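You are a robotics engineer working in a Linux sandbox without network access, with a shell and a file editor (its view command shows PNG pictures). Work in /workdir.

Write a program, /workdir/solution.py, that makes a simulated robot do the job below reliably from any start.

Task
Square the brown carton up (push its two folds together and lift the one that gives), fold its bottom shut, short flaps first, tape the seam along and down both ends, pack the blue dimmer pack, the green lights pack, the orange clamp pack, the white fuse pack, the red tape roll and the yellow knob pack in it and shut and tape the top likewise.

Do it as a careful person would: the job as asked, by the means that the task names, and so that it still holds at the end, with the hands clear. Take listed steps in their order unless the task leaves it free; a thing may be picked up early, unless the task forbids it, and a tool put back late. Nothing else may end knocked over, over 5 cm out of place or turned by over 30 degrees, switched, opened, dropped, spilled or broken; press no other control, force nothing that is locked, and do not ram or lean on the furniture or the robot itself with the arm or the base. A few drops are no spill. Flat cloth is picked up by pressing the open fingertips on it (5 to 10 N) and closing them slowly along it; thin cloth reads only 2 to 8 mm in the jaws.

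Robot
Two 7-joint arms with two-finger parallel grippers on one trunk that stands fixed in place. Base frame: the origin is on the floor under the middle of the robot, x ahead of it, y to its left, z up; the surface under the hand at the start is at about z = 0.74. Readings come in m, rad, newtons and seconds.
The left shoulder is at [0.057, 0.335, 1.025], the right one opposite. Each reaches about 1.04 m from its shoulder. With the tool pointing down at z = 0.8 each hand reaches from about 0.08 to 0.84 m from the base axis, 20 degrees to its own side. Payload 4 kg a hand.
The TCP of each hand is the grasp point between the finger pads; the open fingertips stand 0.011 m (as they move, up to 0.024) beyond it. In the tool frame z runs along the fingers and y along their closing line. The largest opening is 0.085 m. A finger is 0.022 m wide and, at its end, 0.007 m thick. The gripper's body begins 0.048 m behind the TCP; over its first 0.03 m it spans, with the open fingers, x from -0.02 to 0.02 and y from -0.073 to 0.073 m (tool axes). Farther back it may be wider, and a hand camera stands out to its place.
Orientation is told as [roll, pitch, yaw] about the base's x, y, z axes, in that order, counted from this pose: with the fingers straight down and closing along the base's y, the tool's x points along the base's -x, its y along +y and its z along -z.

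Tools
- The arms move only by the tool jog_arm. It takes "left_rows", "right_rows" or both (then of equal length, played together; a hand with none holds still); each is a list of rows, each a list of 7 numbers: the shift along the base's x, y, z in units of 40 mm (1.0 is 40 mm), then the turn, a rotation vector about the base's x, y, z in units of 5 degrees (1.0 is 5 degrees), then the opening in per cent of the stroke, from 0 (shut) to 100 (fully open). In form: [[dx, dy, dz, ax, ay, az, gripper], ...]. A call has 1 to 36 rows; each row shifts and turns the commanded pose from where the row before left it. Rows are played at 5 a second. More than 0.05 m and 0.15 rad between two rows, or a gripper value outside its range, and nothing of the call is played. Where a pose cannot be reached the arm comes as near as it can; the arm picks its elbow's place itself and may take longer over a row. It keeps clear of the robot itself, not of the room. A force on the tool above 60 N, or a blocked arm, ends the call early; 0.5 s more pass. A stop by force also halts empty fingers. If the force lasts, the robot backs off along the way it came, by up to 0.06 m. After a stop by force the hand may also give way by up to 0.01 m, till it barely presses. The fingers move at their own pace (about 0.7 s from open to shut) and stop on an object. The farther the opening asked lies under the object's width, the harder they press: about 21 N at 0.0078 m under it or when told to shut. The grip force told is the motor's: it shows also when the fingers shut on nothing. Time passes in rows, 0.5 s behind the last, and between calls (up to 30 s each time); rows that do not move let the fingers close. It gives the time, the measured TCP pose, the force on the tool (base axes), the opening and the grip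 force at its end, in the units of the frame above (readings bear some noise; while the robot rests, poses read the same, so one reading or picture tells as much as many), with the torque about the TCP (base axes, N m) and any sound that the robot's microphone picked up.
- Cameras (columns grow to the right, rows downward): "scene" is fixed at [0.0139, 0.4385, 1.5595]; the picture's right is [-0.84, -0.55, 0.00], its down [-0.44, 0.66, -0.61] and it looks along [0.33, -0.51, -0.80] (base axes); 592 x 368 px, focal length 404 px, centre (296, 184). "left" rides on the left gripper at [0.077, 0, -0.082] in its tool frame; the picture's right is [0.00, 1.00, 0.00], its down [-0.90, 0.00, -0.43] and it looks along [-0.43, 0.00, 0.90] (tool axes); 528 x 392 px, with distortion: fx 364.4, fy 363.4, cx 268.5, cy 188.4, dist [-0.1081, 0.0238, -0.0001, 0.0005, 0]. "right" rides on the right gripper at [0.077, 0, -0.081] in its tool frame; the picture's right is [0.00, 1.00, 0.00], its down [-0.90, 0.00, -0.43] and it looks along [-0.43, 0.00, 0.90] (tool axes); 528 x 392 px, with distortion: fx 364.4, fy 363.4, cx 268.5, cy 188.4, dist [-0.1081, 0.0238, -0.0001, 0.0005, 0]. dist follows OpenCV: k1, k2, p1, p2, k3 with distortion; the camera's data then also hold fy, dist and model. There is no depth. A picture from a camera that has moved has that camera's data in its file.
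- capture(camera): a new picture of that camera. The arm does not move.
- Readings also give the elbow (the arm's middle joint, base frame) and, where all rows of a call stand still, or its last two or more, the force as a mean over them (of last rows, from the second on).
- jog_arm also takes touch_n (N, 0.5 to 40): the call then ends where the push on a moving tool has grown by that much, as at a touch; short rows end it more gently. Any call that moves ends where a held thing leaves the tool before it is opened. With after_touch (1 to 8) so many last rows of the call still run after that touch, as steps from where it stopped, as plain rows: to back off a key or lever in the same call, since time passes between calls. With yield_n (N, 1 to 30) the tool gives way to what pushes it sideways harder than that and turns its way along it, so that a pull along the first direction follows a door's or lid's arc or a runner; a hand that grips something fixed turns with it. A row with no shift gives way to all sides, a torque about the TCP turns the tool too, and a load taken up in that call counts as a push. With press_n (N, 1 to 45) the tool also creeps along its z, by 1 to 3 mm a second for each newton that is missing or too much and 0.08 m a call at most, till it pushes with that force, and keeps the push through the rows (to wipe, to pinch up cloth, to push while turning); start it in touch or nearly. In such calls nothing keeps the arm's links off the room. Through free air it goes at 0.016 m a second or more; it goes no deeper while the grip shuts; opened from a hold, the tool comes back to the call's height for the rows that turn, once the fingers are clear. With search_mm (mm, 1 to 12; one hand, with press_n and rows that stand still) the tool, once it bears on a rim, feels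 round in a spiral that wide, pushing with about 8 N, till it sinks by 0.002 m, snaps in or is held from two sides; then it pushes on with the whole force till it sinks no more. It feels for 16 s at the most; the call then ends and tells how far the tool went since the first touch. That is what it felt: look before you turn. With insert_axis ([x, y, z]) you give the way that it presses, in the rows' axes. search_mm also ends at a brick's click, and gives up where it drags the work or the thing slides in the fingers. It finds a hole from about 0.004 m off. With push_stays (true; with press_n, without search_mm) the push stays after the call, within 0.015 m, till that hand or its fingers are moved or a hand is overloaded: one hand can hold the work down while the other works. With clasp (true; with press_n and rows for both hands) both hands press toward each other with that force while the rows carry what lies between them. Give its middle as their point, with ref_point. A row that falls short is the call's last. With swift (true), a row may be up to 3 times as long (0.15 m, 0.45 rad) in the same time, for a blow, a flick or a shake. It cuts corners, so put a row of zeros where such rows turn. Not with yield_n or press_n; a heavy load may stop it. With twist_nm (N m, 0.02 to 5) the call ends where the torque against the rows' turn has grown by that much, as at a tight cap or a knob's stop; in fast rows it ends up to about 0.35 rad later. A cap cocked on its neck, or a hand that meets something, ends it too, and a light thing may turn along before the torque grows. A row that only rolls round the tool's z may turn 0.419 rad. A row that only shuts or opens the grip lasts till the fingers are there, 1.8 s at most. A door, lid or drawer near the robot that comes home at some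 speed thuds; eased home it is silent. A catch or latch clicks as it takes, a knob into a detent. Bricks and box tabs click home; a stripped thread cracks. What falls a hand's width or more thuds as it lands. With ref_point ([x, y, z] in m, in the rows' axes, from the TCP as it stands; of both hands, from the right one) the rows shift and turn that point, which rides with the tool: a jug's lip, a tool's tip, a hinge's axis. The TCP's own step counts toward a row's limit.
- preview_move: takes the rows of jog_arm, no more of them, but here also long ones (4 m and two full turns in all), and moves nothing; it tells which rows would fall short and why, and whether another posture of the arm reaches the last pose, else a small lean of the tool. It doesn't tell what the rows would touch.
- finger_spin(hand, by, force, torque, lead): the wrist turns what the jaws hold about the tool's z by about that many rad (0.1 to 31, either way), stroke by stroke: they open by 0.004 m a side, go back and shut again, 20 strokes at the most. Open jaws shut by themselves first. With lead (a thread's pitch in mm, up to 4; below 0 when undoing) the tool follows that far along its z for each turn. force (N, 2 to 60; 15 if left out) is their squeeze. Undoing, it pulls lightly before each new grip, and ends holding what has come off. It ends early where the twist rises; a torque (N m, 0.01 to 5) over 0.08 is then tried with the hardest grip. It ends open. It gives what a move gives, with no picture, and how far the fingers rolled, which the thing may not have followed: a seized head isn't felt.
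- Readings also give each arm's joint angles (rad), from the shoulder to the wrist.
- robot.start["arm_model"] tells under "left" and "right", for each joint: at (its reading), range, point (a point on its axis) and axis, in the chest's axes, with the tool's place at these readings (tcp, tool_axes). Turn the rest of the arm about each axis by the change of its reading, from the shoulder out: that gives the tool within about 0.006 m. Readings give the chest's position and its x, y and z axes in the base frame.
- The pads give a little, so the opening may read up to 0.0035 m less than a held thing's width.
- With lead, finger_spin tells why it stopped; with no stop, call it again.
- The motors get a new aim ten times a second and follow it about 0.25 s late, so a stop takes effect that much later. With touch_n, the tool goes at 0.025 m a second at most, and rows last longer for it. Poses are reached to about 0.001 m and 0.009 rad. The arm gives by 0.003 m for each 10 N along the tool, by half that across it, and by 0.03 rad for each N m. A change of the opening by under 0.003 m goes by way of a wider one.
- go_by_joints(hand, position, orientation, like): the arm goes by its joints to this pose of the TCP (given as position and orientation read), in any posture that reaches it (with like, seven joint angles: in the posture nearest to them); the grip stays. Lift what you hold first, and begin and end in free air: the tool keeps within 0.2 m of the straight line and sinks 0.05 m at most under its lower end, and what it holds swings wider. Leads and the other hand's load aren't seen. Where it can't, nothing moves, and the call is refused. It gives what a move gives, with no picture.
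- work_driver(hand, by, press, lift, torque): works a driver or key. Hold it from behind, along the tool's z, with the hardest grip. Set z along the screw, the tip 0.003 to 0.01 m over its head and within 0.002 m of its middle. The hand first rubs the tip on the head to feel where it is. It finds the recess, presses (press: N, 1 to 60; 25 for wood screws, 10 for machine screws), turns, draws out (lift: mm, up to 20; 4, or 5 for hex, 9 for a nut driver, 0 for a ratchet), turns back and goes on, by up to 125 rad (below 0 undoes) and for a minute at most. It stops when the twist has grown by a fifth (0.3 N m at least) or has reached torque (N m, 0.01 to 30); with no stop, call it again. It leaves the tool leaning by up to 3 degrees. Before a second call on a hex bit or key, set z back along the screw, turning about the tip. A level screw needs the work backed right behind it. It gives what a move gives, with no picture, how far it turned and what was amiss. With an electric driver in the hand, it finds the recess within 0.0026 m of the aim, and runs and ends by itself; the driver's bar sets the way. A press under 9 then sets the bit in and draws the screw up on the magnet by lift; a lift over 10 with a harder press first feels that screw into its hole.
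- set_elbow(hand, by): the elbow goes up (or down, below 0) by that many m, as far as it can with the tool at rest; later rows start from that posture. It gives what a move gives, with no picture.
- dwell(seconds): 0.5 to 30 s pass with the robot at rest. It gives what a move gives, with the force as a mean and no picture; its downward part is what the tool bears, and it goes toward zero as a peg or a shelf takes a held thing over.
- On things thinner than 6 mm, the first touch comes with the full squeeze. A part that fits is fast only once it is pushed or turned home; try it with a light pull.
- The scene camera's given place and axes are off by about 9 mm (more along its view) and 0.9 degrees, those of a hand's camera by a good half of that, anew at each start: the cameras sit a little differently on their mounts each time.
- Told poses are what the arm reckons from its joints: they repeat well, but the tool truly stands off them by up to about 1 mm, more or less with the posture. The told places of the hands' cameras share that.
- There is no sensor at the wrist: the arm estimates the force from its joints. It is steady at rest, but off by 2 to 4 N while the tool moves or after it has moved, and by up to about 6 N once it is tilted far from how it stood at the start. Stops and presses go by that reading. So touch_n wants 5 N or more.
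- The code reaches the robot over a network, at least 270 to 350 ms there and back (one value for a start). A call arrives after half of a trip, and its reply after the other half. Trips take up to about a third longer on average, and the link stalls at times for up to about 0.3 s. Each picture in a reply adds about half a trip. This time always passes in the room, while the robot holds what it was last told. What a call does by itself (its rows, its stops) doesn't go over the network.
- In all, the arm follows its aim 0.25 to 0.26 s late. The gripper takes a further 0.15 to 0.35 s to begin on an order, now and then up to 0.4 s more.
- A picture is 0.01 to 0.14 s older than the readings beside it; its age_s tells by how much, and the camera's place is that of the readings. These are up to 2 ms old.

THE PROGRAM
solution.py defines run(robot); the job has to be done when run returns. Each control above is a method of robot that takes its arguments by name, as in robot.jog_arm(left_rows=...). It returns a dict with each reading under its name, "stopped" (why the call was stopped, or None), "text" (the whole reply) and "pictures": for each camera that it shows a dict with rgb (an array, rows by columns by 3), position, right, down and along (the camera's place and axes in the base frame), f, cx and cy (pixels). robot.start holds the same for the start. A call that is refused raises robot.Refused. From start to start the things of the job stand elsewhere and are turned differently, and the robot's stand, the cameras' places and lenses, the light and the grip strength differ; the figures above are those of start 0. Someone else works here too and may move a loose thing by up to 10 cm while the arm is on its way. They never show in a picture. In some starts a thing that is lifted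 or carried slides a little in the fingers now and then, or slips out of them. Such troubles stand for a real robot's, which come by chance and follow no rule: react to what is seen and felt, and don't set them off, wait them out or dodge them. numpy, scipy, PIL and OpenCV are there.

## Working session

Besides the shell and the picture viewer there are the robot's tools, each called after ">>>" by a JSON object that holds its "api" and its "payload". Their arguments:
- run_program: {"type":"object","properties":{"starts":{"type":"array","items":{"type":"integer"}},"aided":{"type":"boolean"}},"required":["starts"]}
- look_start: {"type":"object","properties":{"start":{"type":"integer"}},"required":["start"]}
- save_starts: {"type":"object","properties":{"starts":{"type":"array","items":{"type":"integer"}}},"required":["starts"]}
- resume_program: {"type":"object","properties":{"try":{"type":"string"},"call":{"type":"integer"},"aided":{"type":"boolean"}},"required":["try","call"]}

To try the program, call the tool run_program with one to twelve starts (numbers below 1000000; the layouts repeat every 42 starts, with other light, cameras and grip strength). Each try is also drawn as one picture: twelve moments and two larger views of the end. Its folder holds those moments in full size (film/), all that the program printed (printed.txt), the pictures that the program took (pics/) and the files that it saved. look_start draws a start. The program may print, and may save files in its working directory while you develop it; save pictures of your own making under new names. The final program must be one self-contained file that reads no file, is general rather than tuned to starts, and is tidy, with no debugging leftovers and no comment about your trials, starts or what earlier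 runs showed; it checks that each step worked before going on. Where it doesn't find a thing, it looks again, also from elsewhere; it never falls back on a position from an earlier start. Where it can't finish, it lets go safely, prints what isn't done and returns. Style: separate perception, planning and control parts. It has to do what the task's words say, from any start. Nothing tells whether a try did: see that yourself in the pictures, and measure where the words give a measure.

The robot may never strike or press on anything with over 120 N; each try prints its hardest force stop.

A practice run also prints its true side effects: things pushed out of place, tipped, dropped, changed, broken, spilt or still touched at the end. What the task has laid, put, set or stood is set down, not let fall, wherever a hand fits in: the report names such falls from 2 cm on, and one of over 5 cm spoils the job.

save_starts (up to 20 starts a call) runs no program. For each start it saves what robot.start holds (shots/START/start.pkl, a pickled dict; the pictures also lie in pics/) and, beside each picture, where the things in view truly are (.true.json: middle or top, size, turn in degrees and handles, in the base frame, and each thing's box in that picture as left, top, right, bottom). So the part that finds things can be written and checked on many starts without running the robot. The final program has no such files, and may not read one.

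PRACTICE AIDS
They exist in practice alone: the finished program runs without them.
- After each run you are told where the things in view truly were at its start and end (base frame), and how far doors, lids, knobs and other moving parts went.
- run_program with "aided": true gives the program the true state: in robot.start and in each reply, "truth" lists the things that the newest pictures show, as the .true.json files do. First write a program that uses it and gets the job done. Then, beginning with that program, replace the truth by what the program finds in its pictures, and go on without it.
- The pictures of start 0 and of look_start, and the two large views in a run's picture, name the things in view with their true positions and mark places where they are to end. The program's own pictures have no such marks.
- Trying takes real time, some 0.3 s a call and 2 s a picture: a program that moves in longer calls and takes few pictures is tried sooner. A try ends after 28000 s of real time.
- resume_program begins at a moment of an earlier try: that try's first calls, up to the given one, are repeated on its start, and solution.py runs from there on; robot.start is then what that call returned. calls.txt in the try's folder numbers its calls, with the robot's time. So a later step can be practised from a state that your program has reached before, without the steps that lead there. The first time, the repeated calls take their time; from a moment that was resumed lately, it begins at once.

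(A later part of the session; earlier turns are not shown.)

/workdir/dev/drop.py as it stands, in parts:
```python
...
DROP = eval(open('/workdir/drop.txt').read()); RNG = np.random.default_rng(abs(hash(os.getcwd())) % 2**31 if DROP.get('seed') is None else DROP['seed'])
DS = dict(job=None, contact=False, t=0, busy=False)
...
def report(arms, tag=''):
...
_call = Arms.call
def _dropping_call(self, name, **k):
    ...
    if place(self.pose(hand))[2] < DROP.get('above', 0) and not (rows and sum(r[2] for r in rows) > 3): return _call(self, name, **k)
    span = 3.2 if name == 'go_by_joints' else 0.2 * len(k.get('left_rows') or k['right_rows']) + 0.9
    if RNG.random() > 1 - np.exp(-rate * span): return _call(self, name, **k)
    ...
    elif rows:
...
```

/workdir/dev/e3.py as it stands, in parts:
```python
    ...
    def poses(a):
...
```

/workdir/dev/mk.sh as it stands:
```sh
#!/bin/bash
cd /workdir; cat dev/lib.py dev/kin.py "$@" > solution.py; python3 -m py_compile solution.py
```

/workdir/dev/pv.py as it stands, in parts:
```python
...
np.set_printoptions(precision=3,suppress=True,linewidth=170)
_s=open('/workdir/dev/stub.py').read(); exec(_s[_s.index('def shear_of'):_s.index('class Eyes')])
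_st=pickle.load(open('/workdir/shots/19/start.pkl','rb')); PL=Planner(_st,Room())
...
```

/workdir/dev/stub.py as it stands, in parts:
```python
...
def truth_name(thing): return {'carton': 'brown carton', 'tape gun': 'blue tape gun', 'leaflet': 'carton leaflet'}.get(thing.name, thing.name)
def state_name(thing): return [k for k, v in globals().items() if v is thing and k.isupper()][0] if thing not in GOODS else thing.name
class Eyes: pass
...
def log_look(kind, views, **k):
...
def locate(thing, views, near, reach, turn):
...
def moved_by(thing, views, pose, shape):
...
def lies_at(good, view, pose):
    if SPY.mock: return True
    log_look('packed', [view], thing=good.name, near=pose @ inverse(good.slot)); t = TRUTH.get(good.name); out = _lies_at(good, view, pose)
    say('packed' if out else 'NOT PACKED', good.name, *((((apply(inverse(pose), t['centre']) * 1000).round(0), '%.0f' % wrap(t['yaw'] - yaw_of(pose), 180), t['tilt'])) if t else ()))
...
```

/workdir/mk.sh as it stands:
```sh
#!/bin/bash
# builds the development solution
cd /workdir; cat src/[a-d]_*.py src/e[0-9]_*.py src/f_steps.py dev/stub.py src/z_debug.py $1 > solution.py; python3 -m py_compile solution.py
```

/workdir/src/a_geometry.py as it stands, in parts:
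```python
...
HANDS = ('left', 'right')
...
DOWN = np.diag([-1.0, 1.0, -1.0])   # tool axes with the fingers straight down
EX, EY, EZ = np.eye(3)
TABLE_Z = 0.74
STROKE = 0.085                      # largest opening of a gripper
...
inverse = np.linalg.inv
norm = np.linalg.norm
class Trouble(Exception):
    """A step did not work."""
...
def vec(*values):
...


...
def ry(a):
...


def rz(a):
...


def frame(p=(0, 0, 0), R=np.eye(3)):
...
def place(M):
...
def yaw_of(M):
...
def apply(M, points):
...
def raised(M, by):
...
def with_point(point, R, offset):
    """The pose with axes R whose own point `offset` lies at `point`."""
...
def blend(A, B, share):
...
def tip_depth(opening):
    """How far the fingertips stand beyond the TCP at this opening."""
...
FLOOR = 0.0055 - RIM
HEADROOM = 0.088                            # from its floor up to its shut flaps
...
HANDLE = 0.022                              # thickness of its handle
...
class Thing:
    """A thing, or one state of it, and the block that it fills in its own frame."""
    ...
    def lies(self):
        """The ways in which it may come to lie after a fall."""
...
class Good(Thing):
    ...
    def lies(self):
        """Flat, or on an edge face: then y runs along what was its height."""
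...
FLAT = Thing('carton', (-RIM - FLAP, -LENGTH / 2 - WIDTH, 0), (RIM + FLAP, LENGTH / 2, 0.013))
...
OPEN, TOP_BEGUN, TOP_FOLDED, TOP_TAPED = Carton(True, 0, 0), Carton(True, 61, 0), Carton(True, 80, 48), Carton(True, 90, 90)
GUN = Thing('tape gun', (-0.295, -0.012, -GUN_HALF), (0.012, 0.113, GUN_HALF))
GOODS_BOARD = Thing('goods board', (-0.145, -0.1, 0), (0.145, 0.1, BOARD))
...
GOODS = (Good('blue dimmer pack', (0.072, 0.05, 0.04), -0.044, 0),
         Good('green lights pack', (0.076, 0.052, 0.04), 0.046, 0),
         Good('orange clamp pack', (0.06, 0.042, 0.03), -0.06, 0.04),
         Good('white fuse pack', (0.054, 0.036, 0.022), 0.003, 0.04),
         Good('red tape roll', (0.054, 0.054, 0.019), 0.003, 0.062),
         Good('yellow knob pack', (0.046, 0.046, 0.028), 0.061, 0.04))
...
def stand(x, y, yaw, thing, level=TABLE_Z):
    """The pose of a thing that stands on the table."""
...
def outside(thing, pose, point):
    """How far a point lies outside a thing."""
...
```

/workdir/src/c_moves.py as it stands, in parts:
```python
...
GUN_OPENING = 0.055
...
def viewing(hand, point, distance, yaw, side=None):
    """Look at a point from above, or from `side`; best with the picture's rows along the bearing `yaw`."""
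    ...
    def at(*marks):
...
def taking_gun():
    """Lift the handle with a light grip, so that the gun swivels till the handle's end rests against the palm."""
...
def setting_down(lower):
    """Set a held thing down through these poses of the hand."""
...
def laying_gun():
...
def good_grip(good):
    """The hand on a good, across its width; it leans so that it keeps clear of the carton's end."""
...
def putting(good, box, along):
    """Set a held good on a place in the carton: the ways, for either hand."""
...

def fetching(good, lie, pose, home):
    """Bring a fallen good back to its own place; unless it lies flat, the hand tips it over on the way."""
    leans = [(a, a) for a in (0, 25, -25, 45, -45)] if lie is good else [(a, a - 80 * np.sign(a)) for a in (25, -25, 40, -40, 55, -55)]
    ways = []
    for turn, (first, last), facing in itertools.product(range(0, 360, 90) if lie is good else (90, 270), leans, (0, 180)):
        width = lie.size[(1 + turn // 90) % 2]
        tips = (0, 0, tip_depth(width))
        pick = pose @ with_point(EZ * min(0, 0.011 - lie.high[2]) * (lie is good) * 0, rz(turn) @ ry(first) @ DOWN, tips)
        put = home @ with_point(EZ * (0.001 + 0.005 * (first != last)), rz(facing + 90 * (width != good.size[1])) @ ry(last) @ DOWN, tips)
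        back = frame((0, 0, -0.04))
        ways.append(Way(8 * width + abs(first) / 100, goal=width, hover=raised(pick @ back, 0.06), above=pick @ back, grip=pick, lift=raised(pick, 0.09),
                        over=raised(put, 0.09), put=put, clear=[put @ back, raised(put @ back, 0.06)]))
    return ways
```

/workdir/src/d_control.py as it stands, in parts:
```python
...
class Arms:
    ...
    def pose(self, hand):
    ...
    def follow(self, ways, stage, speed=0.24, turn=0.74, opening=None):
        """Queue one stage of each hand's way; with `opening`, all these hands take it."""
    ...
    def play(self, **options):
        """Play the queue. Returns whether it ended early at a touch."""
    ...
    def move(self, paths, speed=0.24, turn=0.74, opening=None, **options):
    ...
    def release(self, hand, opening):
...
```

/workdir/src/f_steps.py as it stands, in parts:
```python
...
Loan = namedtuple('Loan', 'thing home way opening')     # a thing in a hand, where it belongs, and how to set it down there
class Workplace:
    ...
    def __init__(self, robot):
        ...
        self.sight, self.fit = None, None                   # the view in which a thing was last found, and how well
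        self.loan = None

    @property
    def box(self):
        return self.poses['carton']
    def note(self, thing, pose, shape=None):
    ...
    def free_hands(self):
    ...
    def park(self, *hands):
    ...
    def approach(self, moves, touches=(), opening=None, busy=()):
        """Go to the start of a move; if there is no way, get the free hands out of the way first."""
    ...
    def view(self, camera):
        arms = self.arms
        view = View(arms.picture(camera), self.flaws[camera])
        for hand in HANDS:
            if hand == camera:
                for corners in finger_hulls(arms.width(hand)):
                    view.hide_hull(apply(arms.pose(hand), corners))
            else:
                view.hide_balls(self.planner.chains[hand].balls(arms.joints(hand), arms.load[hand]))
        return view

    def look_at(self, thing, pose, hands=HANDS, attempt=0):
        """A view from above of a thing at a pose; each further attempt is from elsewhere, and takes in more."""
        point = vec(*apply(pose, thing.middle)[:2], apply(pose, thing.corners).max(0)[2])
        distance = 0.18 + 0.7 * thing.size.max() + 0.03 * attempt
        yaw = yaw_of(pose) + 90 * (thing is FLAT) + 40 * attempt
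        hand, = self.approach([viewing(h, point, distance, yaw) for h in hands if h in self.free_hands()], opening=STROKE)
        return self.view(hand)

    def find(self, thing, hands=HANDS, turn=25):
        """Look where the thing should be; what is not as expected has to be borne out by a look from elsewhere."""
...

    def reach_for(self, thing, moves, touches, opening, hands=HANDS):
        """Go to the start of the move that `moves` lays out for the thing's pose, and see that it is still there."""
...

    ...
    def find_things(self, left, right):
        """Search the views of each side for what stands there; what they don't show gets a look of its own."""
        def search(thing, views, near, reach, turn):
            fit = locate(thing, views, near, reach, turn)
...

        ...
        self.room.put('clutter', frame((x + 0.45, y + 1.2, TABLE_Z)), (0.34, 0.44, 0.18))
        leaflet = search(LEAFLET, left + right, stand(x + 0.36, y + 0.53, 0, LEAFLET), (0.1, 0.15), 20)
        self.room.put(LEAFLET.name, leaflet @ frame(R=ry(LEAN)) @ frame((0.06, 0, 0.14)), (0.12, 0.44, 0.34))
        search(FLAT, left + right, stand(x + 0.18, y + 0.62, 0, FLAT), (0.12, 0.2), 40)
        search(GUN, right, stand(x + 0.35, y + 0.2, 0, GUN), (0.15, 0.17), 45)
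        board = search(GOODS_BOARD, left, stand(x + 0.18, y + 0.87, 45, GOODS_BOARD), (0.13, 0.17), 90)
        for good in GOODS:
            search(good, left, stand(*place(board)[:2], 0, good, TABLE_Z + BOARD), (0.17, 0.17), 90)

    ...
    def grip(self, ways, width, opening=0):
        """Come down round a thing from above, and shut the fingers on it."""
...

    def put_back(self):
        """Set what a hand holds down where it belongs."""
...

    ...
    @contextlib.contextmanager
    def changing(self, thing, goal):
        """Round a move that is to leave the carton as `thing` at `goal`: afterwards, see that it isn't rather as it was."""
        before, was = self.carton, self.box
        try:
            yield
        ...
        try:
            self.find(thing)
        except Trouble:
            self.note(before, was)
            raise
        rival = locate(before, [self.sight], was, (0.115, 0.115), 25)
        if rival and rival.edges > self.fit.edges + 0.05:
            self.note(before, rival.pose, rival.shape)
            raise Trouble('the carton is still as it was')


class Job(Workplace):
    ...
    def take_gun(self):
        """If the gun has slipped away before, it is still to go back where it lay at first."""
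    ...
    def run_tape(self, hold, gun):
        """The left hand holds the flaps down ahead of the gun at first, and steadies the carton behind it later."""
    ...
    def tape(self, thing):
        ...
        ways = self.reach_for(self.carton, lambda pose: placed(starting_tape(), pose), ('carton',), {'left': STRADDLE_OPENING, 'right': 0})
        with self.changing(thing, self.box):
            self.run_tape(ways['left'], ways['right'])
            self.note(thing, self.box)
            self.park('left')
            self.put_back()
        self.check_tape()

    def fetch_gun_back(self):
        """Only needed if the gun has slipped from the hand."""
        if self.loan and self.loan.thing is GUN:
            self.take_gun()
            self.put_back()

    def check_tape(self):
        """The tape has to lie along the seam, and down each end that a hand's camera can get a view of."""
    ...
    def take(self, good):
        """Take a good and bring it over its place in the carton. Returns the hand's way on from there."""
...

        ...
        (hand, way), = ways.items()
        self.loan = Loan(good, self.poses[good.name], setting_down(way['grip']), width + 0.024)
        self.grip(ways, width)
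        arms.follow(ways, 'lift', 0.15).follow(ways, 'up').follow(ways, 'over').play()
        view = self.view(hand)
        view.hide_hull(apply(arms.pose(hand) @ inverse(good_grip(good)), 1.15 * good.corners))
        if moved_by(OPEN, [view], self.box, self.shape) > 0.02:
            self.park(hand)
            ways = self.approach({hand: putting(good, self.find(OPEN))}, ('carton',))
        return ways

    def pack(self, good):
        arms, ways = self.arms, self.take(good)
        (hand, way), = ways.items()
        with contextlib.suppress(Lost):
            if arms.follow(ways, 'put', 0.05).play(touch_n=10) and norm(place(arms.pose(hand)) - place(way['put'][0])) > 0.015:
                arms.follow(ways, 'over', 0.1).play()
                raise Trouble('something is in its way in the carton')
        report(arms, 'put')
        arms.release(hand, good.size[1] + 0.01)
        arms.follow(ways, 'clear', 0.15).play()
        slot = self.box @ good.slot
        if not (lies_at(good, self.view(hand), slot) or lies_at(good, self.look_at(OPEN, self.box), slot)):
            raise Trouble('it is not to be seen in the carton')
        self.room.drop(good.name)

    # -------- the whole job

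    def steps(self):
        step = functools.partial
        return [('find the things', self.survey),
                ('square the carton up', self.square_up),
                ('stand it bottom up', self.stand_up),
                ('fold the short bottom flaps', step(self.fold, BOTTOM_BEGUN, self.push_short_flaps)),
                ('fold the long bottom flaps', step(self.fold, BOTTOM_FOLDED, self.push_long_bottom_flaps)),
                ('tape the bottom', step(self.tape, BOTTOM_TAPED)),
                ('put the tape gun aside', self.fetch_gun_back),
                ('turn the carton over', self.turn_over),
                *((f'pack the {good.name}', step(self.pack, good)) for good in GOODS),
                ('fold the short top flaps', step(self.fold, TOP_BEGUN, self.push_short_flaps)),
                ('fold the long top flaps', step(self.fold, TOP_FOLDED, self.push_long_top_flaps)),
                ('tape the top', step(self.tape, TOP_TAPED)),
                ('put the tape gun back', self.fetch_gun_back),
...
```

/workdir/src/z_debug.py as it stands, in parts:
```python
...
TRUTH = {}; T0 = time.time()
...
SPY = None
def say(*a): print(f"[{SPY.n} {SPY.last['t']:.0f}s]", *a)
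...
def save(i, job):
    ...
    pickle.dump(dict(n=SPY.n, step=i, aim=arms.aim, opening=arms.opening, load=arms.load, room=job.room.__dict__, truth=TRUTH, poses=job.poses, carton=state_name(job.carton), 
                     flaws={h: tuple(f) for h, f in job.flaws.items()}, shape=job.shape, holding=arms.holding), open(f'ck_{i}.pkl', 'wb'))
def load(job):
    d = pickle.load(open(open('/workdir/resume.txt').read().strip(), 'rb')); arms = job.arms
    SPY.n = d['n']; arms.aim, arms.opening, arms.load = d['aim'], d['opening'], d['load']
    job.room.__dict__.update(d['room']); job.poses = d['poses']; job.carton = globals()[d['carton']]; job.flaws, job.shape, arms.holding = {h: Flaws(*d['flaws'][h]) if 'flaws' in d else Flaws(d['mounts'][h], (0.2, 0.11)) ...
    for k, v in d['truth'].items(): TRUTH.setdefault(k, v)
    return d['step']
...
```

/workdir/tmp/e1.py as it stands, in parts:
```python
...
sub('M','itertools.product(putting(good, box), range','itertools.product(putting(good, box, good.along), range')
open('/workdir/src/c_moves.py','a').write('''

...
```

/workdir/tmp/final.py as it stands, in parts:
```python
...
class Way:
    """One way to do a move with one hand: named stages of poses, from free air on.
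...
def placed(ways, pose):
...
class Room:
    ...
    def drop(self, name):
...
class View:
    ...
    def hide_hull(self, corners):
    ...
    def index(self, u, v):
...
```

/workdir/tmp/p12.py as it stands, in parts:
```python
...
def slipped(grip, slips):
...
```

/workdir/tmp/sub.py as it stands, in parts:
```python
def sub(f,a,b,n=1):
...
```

```bash
cd /workdir && cat > tmp/e2.py <<'EOF'
from sub import sub
s=open('/workdir/src/c_moves.py').read(); s=s[:s.index('def fetching')]
s+='''def fetching(good, lie, pose, home):
    """Bring a fallen good back to its own place; unless it lies flat, the hand tips it over on the way."""
    leans = [(a, a) for a in (0, 25, -25, 45, -45)] if lie is good else [(a, a - 80 * np.sign(a)) for a in (25, -25, 40, -40, 55, -55)]
    ways, back = [], frame((0, 0, -0.04))
    for turn, (first, last), facing in itertools.product(range(0, 360, 90) if lie is good else (90, 270), leans, (0, 180)):
        width = lie.size[(1 + turn // 90) % 2]
        tips, facing = (0, 0, tip_depth(width)), facing + 90 * (width != good.size[1])
        pick = pose @ with_point((0, 0, 0), rz(turn) @ ry(first) @ DOWN, tips)
        put = home @ with_point((0, 0, 0.001 if lie is good else 0.006), rz(facing) @ ry(last) @ DOWN, tips)
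        ways.append(Way(8 * width + abs(first) / 100, hover=raised(pick @ back, 0.06), above=pick @ back, grip=pick,
                        up=[raised(pick, 0.06), raised(blend(pick, put, 0.1), 0.22)], over=[raised(put, 0.22), raised(put, 0.03)],
                        put=put, clear=[put @ back, raised(put @ back, 0.06)]))
    return [{hand: ways} for hand in HANDS]
'''
open('/workdir/src/c_moves.py','w').write(s)

sub('S','''        self.loan = None

    @property''','''        self.loan = None
        self.disorder = False                               # whether a good has fallen into the carton out of its place

    @property''')
sub('S','''    def look_at(self, thing, pose, hands=HANDS, attempt=0):
        """A view from above of a thing at a pose; each further attempt is from elsewhere, and takes in more."""
        point = vec(*apply(pose, thing.middle)[:2], apply(pose, thing.corners).max(0)[2])
        distance = 0.18 + 0.7 * thing.size.max() + 0.03 * attempt
        yaw = yaw_of(pose) + 90 * (thing is FLAT) + 40 * attempt
        hand, = self.approach([viewing(h, point, distance, yaw) for h in hands if h in self.free_hands()], opening=STROKE)
        return self.view(hand)
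''','''    def look_down(self, point, distance, yaw, hands=HANDS):
        hand, = self.approach([viewing(h, point, distance, yaw) for h in hands if h in self.free_hands()], opening=STROKE)
        return self.view(hand)

    def look_at(self, thing, pose, hands=HANDS, attempt=0):
        """A view from above of a thing at a pose; each further attempt is from elsewhere, and takes in more."""
        point = vec(*apply(pose, thing.middle)[:2], apply(pose, thing.corners).max(0)[2])
        distance = 0.18 + 0.7 * thing.size.max() + 0.03 * attempt
        return self.look_down(point, distance, yaw_of(pose) + 90 * (thing is FLAT) + 40 * attempt, hands)
''')
sub('S','''    def reach_for(self, thing, moves''','''    def search(self, thing):
        """Look over the table for a thing that has slipped away, from where the hand was on. Returns how it lies."""
        fall = place(self.arms.last_held) * (1, 1, 0) + EZ * TABLE_Z
        grid = [vec(self.room.front_x + x, self.room.wall_y + y, TABLE_Z) for x in (0.1, 0.28) for y in np.arange(0.12, 1.0, 0.17)]
        spots = [fall] + sorted(grid, key=lambda spot: norm(spot - fall))[:7]
        for spot in (spot for spot in spots if outside(self.carton, self.box, spot) > 0.02):
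            with contextlib.suppress(Trouble):
                views = [self.look_down(spot, 0.3 + 0.4 * thing.size.max(), 90)]
                lie, fit = locate_fallen(thing, views, spot, 0.15)
                if fit and outside(self.carton, self.box, place(fit.pose)) > 0:
                    views = [self.look_at(lie, fit.pose, attempt=attempt) for attempt in (0, 2)]
                    lie, fit = locate_fallen(thing, views, apply(fit.pose, lie.middle), 0.03)
                    if fit:
                        self.note(lie, fit.pose)
                        return lie
        raise Trouble(f'the {thing.name} has slipped away and is not to be found')

    def reach_for(self, thing, moves''')
sub('S','''        def search(thing, views, near, reach, turn):''','''        def spot(thing, views, near, reach, turn):''')
for a in ('LEAFLET, left','FLAT, left','GUN, right','GOODS_BOARD, left','good, left'): sub('S','search('+a,'spot('+a)
sub('S','''        """Search the views of each side for what stands there;''','''        """Go through the views of each side for what stands there;''')
sub('S','''    def put_back(self):''','''    def slipped(self, thing):
        """Whether the thing was taken up, and has not been seen to its place since."""
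        return self.loan is not None and self.loan.thing is thing

    def put_back(self):''')
sub('S','''    def changing(self, thing, goal):
        """Round a move that is to leave the carton as `thing` at `goal`: afterwards, see that it isn't rather as it was."""
        before, was = self.carton, self.box
''','''    def changing(self, thing, goal, check=None):
        """Round a move that is to leave the carton as `thing` at `goal`; afterwards, see that it has."""
        def unlike_before():
            rival = locate(before, [self.sight], was, (0.115, 0.115), 25)
            if rival and rival.edges > self.fit.edges + 0.05:
                raise Trouble('the carton is still as it was')

        before, was = self.carton, self.box
''')
sub('S','''            self.find(thing)
        except Trouble:
            self.note(before, was)
            raise
        rival = locate(before, [self.sight], was, (0.115, 0.115), 25)
        if rival and rival.edges > self.fit.edges + 0.05:
            self.note(before, rival.pose, rival.shape)
            raise Trouble('the carton is still as it was')
''','''            self.find(thing)
            (check or unlike_before)()
        except Trouble:
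            self.note(before, was)
            raise
''')
sub('S','''        arms = self.arms
        self.find(GUN, ('right',))
        ways = self.reach_for(GUN, lambda pose: placed(taking_gun(), pose), ('tape gun', 'table'), GUN_OPENING, ('right',))
        home = self.loan.home if self.loan and self.loan.thing is GUN else self.poses[GUN.name]
        self.loan = Loan(GUN, home, laying_gun().at(home), GUN_OPENING)
        self.grip(ways, HANDLE, HANDLE - 0.0035)
''','''        arms = self.arms
        if self.slipped(GUN):
            self.search(GUN)
        else:
            self.find(GUN, ('right',))
        ways = self.reach_for(GUN, lambda pose: placed(taking_gun(), pose), ('tape gun', 'table'), GUN_OPENING, ('right',))
        self.grip(ways, HANDLE, HANDLE - 0.0035)
        home = self.loan.home if self.slipped(GUN) else self.poses[GUN.name]
        self.loan = Loan(GUN, home, laying_gun().at(home), GUN_OPENING)
''')
sub('S','''        with self.changing(thing, self.box):
            self.run_tape(ways['left'], ways['right'])
            self.note(thing, self.box)
            self.park('left')
            self.put_back()
        self.check_tape()
''','''        with self.changing(thing, self.box, self.check_tape):
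            self.run_tape(ways['left'], ways['right'])
            self.note(thing, self.box)
            self.park('left')
            self.put_back()
''')
sub('S','''        if self.loan and self.loan.thing is GUN:
            self.take_gun()''','''        if self.slipped(GUN):
            self.take_gun()''')
s=open('/workdir/src/f_steps.py').read(); a=s.index("        self.loan = Loan(good, self.poses"); b=s.index("    # -------- the whole job")
s=s[:a]+'''        self.grip(ways, width)
        self.loan = Loan(good, self.poses[good.name], setting_down(way['grip']), width + 0.024)
        arms.follow(ways, 'lift', 0.15).follow(ways, 'up').follow(ways, 'over').play()
        view = self.view(hand)
        view.hide_hull(apply(arms.pose(hand) @ inverse(good_grip(good)), 1.15 * good.corners))
        if moved_by(OPEN, [view], self.box, self.shape) > 0.02:
            self.park(hand)
            ways = self.approach({hand: putting(good, self.find(OPEN), good.along)}, ('carton',))
        return ways

    def lower(self, good, ways):
        """Lower a good on to its place; among goods in disorder, till it rests. Returns whether it got low enough."""
        arms, ((hand, way),) = self.arms, ways.items()
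        depth, spare = (good.base, HEADROOM - good.base - good.size[2]) if self.disorder else (0, 0.015)
        arms.move({hand: raised(way['put'][0], -depth)}, 0.05, touch_n=10)
        report(arms, 'put')
        if place(arms.pose(hand))[2] - place(way['put'][0])[2] < spare:
            return True
        arms.follow(ways, 'over', 0.1).play()
        return False

    def pack(self, good):
        arms = self.arms
        if not (self.slipped(good) and self.retrieve(good)):
            ways, along = self.take(good), good.along
            hand, = ways
            others = [x for x in (-along, 0, 0.035, -0.035) if abs(x - along) > 0.02] * self.disorder
            with contextlib.suppress(Lost):
                while not self.lower(good, ways):
                    if not others:
                        raise Trouble('something is in its way in the carton')
                    along = others.pop(0)
                    ways = self.approach({hand: putting(good, self.box, along)}, ('carton',))
            arms.release(hand, good.size[1] + 0.01)
            arms.follow(ways, 'clear', 0.15).play()
            slot = self.box @ good.slot(along)
            if not (lies_at(good, self.view(hand), slot) or lies_at(good, self.look_at(OPEN, self.box), slot)):
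                raise Trouble('it is not to be seen in its place in the carton')
        self.room.drop(good.name)
        self.loan = None

    def retrieve(self, good):
        """Returns whether a good that has slipped away lies in the carton; if not, it is brought back to its own place."""
        arms, home = self.arms, self.loan.home
        self.room.drop(good.name)
        self.find(OPEN)
        if shows_inside(good, self.sight, self.box):
            self.disorder |= not lies_at(good, self.sight, self.box @ good.slot(good.along))
            return True
        lie = self.search(good)
        if lie is not good or outside(GOODS_BOARD, self.poses[GOODS_BOARD.name], apply(self.poses[good.name], EZ * good.low[2])) > 0.005:
            ways = self.reach_for(lie, lambda pose: fetching(good, lie, pose, home), (good.name, GOODS_BOARD.name), STROKE)
            way, = ways.values()
            width = np.abs(way['grip'][0][:3, 1] @ self.poses[good.name][:3, :3]) @ lie.size
            self.loan = Loan(good, home, setting_down(way['put']), min(STROKE, width + 0.024))
            arms.opening.update(dict.fromkeys(ways, self.loan.opening))
            self.grip(ways, width)
            arms.follow(ways, 'up').follow(ways, 'over')
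            self.put_back()
            self.find(good)
        return False

'''+s[b:]
open('/workdir/src/f_steps.py','w').write(s)

open('/workdir/src/e3_seeing.py','a').write('''

def locate_fallen(thing, views, spot, reach):
    """Find a thing whose middle is within `reach` of a spot, however it lies and is turned: its lie, and the fit."""
    fits = {lie: locate(lie, views, stand(*(spot - lie.middle)[:2], 0, lie), (reach, reach), 180 if thing is GUN else 90) for lie in thing.lies()}
    return max(fits.items(), key=lambda pair: pair[1].edges * pair[1].seen if pair[1] else 0)


def shows_inside(good, view, box):
    return False
''')
sub('T','inverse(good.slot))','inverse(good.slot(good.along)))')
sub('T','''def state_name(thing): return [k for k, v in globals().items() if v is thing and k.isupper()][0] if thing not in GOODS else thing.name''',
'''def state_name(thing): return [k for k, v in globals().items() if v is thing and k.isupper()][0] if not isinstance(thing, Good) else thing.name if thing in GOODS else thing.name[:5] + str((thing.size * 1000).round().astype(int))''')
open('/workdir/dev/stub.py','a').write('''_inside, _fallen = shows_inside, locate_fallen
def true_state(name, box=None):
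    t = TRUTH.get(truth_name(Thing(name, (0, 0, 0), (1, 1, 1))))
    return t and ('true', np.round(t['centre'] if box is None else apply(inverse(box), t['centre']) - (0, 0, FLOOR), 3), 'yaw %.0f' % t['yaw'], 'tilt', t.get('tilt'), 'age', SPY.n - t['at'])
def shows_inside(good, view, box):
    if SPY.mock: return False
    log_look('inside', [view], thing=good.name, near=box); out = _inside(good, view, box); say('INSIDE', good.name, out, *(true_state(good.name, box) or ()))
    t = TRUTH.get(good.name)
    return outside(OPEN, box, t['centre']) == 0 if t and os.path.exists('/workdir/cheat.txt') else out
def locate_fallen(thing, views, spot, reach):
    if SPY.mock: return thing, Fit(stand(*spot[:2], 0, thing), (), 1, 1, 1)
    global locate
    log_look('fallen', views, thing=state_name(thing), spot=spot, reach=reach); keep, locate = locate, _locate
    try: lie, fit = _fallen(thing, views, spot, reach)
    finally: locate = keep
    say('FALLEN', state_name(lie), spot[:2].round(2), *((apply(fit.pose, lie.middle).round(3), '%.0f' % yaw_of(fit.pose), 'e%.2f c%.2f s%.2f' % fit[2:]) if fit else ('none',)), *(true_state(thing.name) or ()))
    return lie, fit
''')
sub('Z',"shape=job.shape, holding=arms.holding)","shape=job.shape, holding=arms.holding, disorder=job.disorder)")
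sub('Z',"    for k, v in d['truth'].items()","    job.disorder = d.get('disorder', False)\n    for k, v in d['truth'].items()")
EOF
cd tmp && python3 e2.py && cd .. && ./mk.sh && ./dry.sh 19 | tail -5; python3 -c "
import json;d=json.load(open('shots/19/pics/000_scene.true.json'));print([x for x in (d if isinstance(d,list) else d['things']) if 'dimmer pack' in x['name']])"
```

```text
[291 651s] HEARD 
[294 659s] HEARD []
[305 687s] STEP 17 put the tape gun back call 305 cpu 91 real 90
[305 687s] STEP 18 take the hands away call 305 cpu 91 real 90
[307 694s] DONE
[{'name': 'blue dimmer pack', 'centre': [0.49, 0.192, 0.771], 'size': [0.072, 0.05, 0.04], 'yaw': -88.0, 'tilt': 0, 'foot_top_z': [0.751, 0.791], 'box': [236, 90, 275, 129]}]
```

```bash
cd /workdir && cat > tmp/e3.py <<'EOF'
from sub import sub
sub('Z',"""    d = pickle.load(open(open('/workdir/resume.txt').read().strip(), 'rb')); arms = job.arms
""","""    def when(f): return float([l for l in open(os.path.dirname(f) + '/calls.txt') if l.split()[0] == str(pickle.load(open(f, 'rb'))['n'])][0].split()[1])
    f = min(open('/workdir/resume.txt').read().split(), key=lambda f: abs(when(f) - SPY.start['t'])); print(f, SPY.start['t'])
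    d = pickle.load(open(f, 'rb')); arms = job.arms
""")
sub('dev/drop.py',"""    span = 3.2 if""","""    if DROP.get('transit'):
        if job.loan.thing.name in DS.setdefault('done', []) or 'take' not in [f.name for f in traceback.extract_stack()]: return _call(self, name, **k)
        DS['done'].append(job.loan.thing.name)
    span = 3.2 if""")
EOF
cd tmp && python3 e3.py && cd .. && echo "dict(good=[5,6],transit=True)" > drop.txt && echo 13 > last.txt && touch cheat.txt && ./mk.sh dev/drop.py && ls /workdir/runs/054_start{58,60,63}/ck_8.pkl > resume.txt; grep "STEP 8" runs/054_start{58,60,63}/out.txt
```

```text
runs/054_start58/out.txt:[187 618s] STEP 8 pack the blue dimmer pack call 187 cpu 172 real 1000
runs/054_start60/out.txt:[182 578s] STEP 8 pack the blue dimmer pack call 182 cpu 157 real 989
runs/054_start63/out.txt:[224 692s] STEP 8 pack the blue dimmer pack call 224 cpu 172 real 1145
```

>>> {"api": "resume_program", "payload": {"try": "054_start58", "call": 187, "aided": true}}

```text
start 58: the program ran to its end; ended at 913 s after 109 calls; force stops 0; side effects: ct lights was dropped, not set down; green lights pack was let fall 18 cm into its place; picture: runs/057_start58/film.png
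truly, at the start (base frame, m): brown carton middle [0.389, -0.167, 0.742], turned -79.0 degrees; blue dimmer pack middle [0.49, 0.142, 0.771], turned -88.0 degrees; brown carton inside top [0.345, -0.175, 0.813], turned -79.0 degrees; green lights pack middle [0.49, 0.036, 0.771], turned -92.0 degrees; orange clamp pack middle [0.39, 0.142, 0.766], turned -93.0 degrees; white fuse pack middle [0.39, 0.036, 0.762], turned -86.0 degrees; red tape roll middle [0.292, 0.142, 0.76], turned -90.0 degrees; yellow knob pack middle [0.292, 0.036, 0.765], turned -94.0 degrees; carton leaflet middle [0.666, -0.246, 0.873], turned -88.0 degrees; brown carton back top flap middle [0.501, -0.287, 0.751], turned to 0.0 degrees (shut 90.0, open 0.0); brown carton back wall middle [0.416, -0.304, 0.751], turned to 178.0 degrees (shut 90.0, open 0.0); goods board middle [0.39, 0.09, 0.745], turned -90.0 degrees; brown carton front top flap middle [0.474, -0.15, 0.742], turned to 0.0 degrees (shut 90.0, open 0.0); brown carton left top flap middle [0.464, -0.121, 0.748], turned to 0.0 degrees (shut 90.0, open 0.0); blue t-shirt middle [0.653, 0.333, 0.788], its own corners (two of the hem, then the upper outer ends) [[0.644, 0.427, 0.748], [0.672, 0.323, 0.746], [0.523, 0.413, 0.756], [0.712, 0.402, 0.745]], the middle of its top edge [0.62, 0.222, 0.748], 12% lying open; grey laundry basket middle [0.63, 0.325, 0.785], turned 180.0 degrees
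truly, at the end (base frame, m): brown carton middle [0.367, -0.143, 0.792], turned 46.0 degrees; blue dimmer pack middle [0.389, -0.227, 0.767], turned 46.0 degrees; brown carton inside top [0.418, -0.193, 0.748], turned 46.0 degrees; green lights pack middle [0.473, -0.046, 0.769], turned -123.0 degrees; orange clamp pack middle [0.39, 0.142, 0.766], turned -93.0 degrees; white fuse pack middle [0.39, 0.036, 0.762], turned -86.0 degrees; red tape roll middle [0.292, 0.142, 0.76], turned -90.0 degrees; yellow knob pack middle [0.292, 0.036, 0.765], turned -94.0 degrees; brown carton right top flap middle [0.49, -0.12, 0.875], turned to 1.3 degrees (shut 90.0, open 0.0); brown carton front top flap middle [0.364, -0.14, 0.879], turned to -6.1 degrees (shut 90.0, open 0.0); brown carton right wall middle [0.49, -0.12, 0.792], turned to 88.7 degrees (shut 90.0, open 0.0); goods board middle [0.39, 0.09, 0.745], turned -90.0 degrees; brown carton back top flap middle [0.473, -0.243, 0.879], turned to -3.1 degrees (shut 90.0, open 0.0); brown carton front bottom flap middle [0.392, -0.168, 0.742], turned to 90.3 degrees (shut 90.0, open 0.0); brown carton back wall middle [0.471, -0.242, 0.792], turned to 91.3 degrees (shut 90.0, open 0.0); brown carton left top flap middle [0.347, -0.266, 0.875], turned to -1.4 degrees (shut 90.0, open 0.0)
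truly, parts that move: brown carton back top flap turns from 90 (shut) to 0 (open) degrees: 0 at the start, -21.6 to 11.2 on the way, -3.1 at the end; brown carton back wall turns from 90 (shut) to 0 (open) degrees: 178 at the start, 45 to 178 on the way, 91.3 at the end; brown carton front top flap turns from 90 (shut) to 0 (open) degrees: 0 at the start, -19 to 1.4 on the way, -6.1 at the end; brown carton left top flap turns from 90 (shut) to 0 (open) degrees: 0 at the start, -1.4 to 0 on the way, -1.4 at the end; brown carton back bottom flap turns from 90 (shut) to 0 (open) degrees: 0 at the start, -20.8 to 90.3 on the way, 90 at the end; brown carton left wall turns from 90 (shut) to 0 (open) degrees: 2 at the start, 2 to 135 on the way, 88.7 at the end; brown carton front bottom flap turns from 90 (shut) to 0 (open) degrees: 0 at the start, -20.9 to 90.4 on the way, 90.3 at the end; brown carton left bottom flap turns from 90 (shut) to 0 (open) degrees: 0 at the start, 0 to 90.1 on the way, 89.9 at the end
```

```bash
cd /workdir; ls runs | tail -1; grep -vE "^\s+\[[0-9]+\] TEXT \['(heard|stopped)|gripped|\] put L|\]  L F" runs/057*/out.txt | cut -c1-200
```

```text
057_start58
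/workdir/runs/054_start58/ck_8.pkl 618.3
[187 618s] STEP 8 pack the blue dimmer pack call 187 cpu 1 real 732
[194 635s] DROPPED blue dimmer pack ['main', 'do', 'pack', 'take', 'play'] [0.48 0.1  0.94] tool z [-0.1  0.2 -1. ] []
Trying again to pack the blue dimmer pack: the left hand has lost its hold.
[194 635s] TROUBLE ['pack', 'take', 'play', '<lambda>', 'check_hold']
[197 639s] find OPEN l [ 0.422 -0.194] 45 off 1 e0.32 c0.85 s1.00 [-1  0 -9  0  0] err [ 1.1 -3.7  0.   0. ] 
[197 639s] INSIDE blue dimmer pack False true [0.287 0.19  0.024] yaw -86 tilt 0 age 0
[199 645s] FALLEN blue dimmer pack [0.48 0.1 ] [0.49  0.143 0.771] 94 e0.56 c0.96 s1.00 true [0.49  0.143 0.771] yaw -86 tilt 0 age 0
[203 654s] FALLEN blue dimmer pack [0.49 0.14] [0.49  0.143 0.771] -86 e0.53 c0.95 s1.00 true [0.49  0.143 0.771] yaw -86 tilt 0 age 0
[214 686s] packed blue dimmer pack [-1.  1. -0.] 0 0
[214 686s] STEP 9 pack the green lights pack call 214 cpu 10 real 828
[221 706s] DROPPED green lights pack ['main', 'do', 'pack', 'take', 'play'] [ 0.46 -0.13  0.97] tool z [ 0.1  0.2 -1. ] ['thud']
Trying again to pack the green lights pack: the left hand has lost its hold.
[221 706s] TROUBLE ['pack', 'take', 'play', '<lambda>', 'check_hold']
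[224 713s] find OPEN l [ 0.419 -0.197] 45 off 4 e0.29 c0.73 s1.00 [-1  0 -9  0  0] err [ 0.2 -4.1  0.  -0.2] 
[224 713s] INSIDE green lights pack False true [0.145 0.068 0.022] yaw -123 tilt 24 age 0
[226 718s] FALLEN green lights pack [0.48 0.03] [ 0.476 -0.051  0.76 ] 58 e0.31 c0.86 s1.00 true [ 0.473 -0.046  0.769] yaw -123 tilt 24 age 0
[230 728s] FALLEN green lights pack [ 0.48 -0.05] [ 0.477 -0.051  0.76 ] 56 e0.27 c0.83 s1.00 true [ 0.473 -0.046  0.769] yaw -123 tilt 24 age 0
[232 736s] moved green lights  inf e0.20 c0.77 s1.00 true [ 3.9 -4.5 -9.  -0.6]
[234 741s] find green lights  l [ 0.474 -0.048] 57 off 12 e0.32 c0.76 s1.00 err [ 0.5 -2.3  2.  -0.3] 
[236 748s] moved green lights  inf e0.20 c0.64 s1.00 true [ 0.5 -2.3  2.  -0.3]
[238 753s] find green lights  l [ 0.477 -0.05 ] 57 off 12 e0.34 c0.88 s1.00 err [ 3.9 -3.9 -9.  -0.3] 
[240 760s] moved green lights  inf e0.20 c0.76 s1.00 true [ 3.9 -3.9 -9.  -0.3]
[242 765s] find green lights  l [ 0.474 -0.048] 57 off 12 e0.31 c0.78 s1.00 err [ 0.5 -1.5  2.   0.4] 
[244 772s] moved green lights  inf e0.20 c0.66 s1.00 true [ 0.5 -1.5  2.   0.4]
[246 778s] find green lights  l [ 0.478 -0.05 ] 57 off 5 e0.38 c0.84 s1.00 err [ 4.5 -4.1  2.   0.4] 
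Trying again to pack the green lights pack: the green lights pack does not stay in its place.
[246 778s] TROUBLE ['pack', 'retrieve', 'reach_for']
[249 783s] find OPEN l [ 0.419 -0.197] 45 off 0 e0.28 c0.73 s1.00 [-1  0 -8  0  0] err [ 0.2 -4.1  0.   0.1] 
[249 783s] INSIDE green lights pack False true [0.145 0.067 0.022] yaw -123 tilt 24 age 0
[251 788s] FALLEN green lights pack [0.48 0.03] [ 0.477 -0.052  0.76 ] 59 e0.30 c0.87 s1.00 true [ 0.473 -0.046  0.769] yaw -123 tilt 24 age 0
[255 797s] FALLEN green lights pack [ 0.48 -0.05] [ 0.477 -0.05   0.76 ] 56 e0.28 c0.82 s1.00 true [ 0.473 -0.046  0.769] yaw -123 tilt 24 age 0
[257 804s] moved green lights  inf e0.20 c0.75 s1.00 true [ 3.8 -4.4 -9.  -0.6]
[259 809s] find green lights  l [ 0.474 -0.047] 57 off 12 e0.31 c0.78 s1.00 err [ 0.8 -1.4  2.   0.4] 
[261 816s] moved green lights  inf e0.21 c0.65 s1.00 true [ 0.8 -1.4  2.   0.4]
[263 821s] find green lights  l [ 0.478 -0.05 ] 57 off 5 e0.36 c0.87 s1.00 err [ 4.8 -4.4  2.   0.1] 
[265 828s] moved green lights  inf e0.19 c0.67 s1.00 true [ 4.8 -4.4  2.   0.1]
[267 833s] find green lights  l [ 0.473 -0.047] 57 off 5 e0.32 c0.80 s1.00 err [ 0.5 -1.4  2.   0.1] 
[269 840s] moved green lights  inf e0.20 c0.67 s1.00 true [ 0.5 -1.4  2.   0.1]
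[271 845s] find green lights  l [ 0.477 -0.05 ] 57 off 12 e0.36 c0.88 s1.00 err [ 3.7 -3.8 -9.   0.1] 
Trying again to pack the green lights pack: the green lights pack does not stay in its place.
[271 845s] TROUBLE ['pack', 'retrieve', 'reach_for']
[274 850s] find OPEN l [ 0.42  -0.197] 45 off 0 e0.29 c0.72 s1.00 [-1  0 -9  0  0] err [ 0.6 -4.1  0.   0.1] 
[274 850s] INSIDE green lights pack False true [0.145 0.067 0.022] yaw -123 tilt 24 age 0
[276 856s] FALLEN green lights pack [0.48 0.03] [ 0.477 -0.051  0.76 ] 58 e0.31 c0.86 s1.00 true [ 0.473 -0.046  0.769] yaw -123 tilt 24 age 0
[280 864s] FALLEN green lights pack [ 0.48 -0.05] [ 0.477 -0.05   0.76 ] 58 e0.27 c0.84 s1.00 true [ 0.473 -0.046  0.769] yaw -123 tilt 24 age 0
[282 871s] moved green lights  inf e0.22 c0.71 s1.00 true [ 4.  -4.3 -9.   1.2]
[284 876s] find green lights  l [ 0.473 -0.048] 58 off 12 e0.31 c0.77 s1.00 err [ 0.4 -1.5  2.   0.9] 
[286 883s] moved green lights  inf e0.21 c0.65 s1.00 true [ 0.4 -1.5  2.   0.9]
[288 888s] find green lights  l [ 0.477 -0.051] 57 off 6 e0.36 c0.85 s1.00 err [ 4.4 -4.9  2.  -0.5] 
[290 896s] moved green lights  inf e0.20 c0.66 s1.00 true [ 4.4 -4.9  2.  -0.5]
[292 901s] find green lights  l [ 0.473 -0.048] 57 off 5 e0.34 c0.78 s1.00 err [ 0.  -1.8  2.  -0.5] 
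[294 908s] moved green lights  inf e0.19 c0.65 s1.00 true [ 0.  -1.8  2.  -0.5]
[296 913s] find green lights  l [ 0.477 -0.051] 57 off 5 e0.37 c0.83 s1.00 err [ 4.4 -4.6  2.  -0.5] 
[296 913s] FAILED (Trouble('the green lights pack does not stay in its place'), ['do', 'pack', 'retrieve', 'reach_for'])
```

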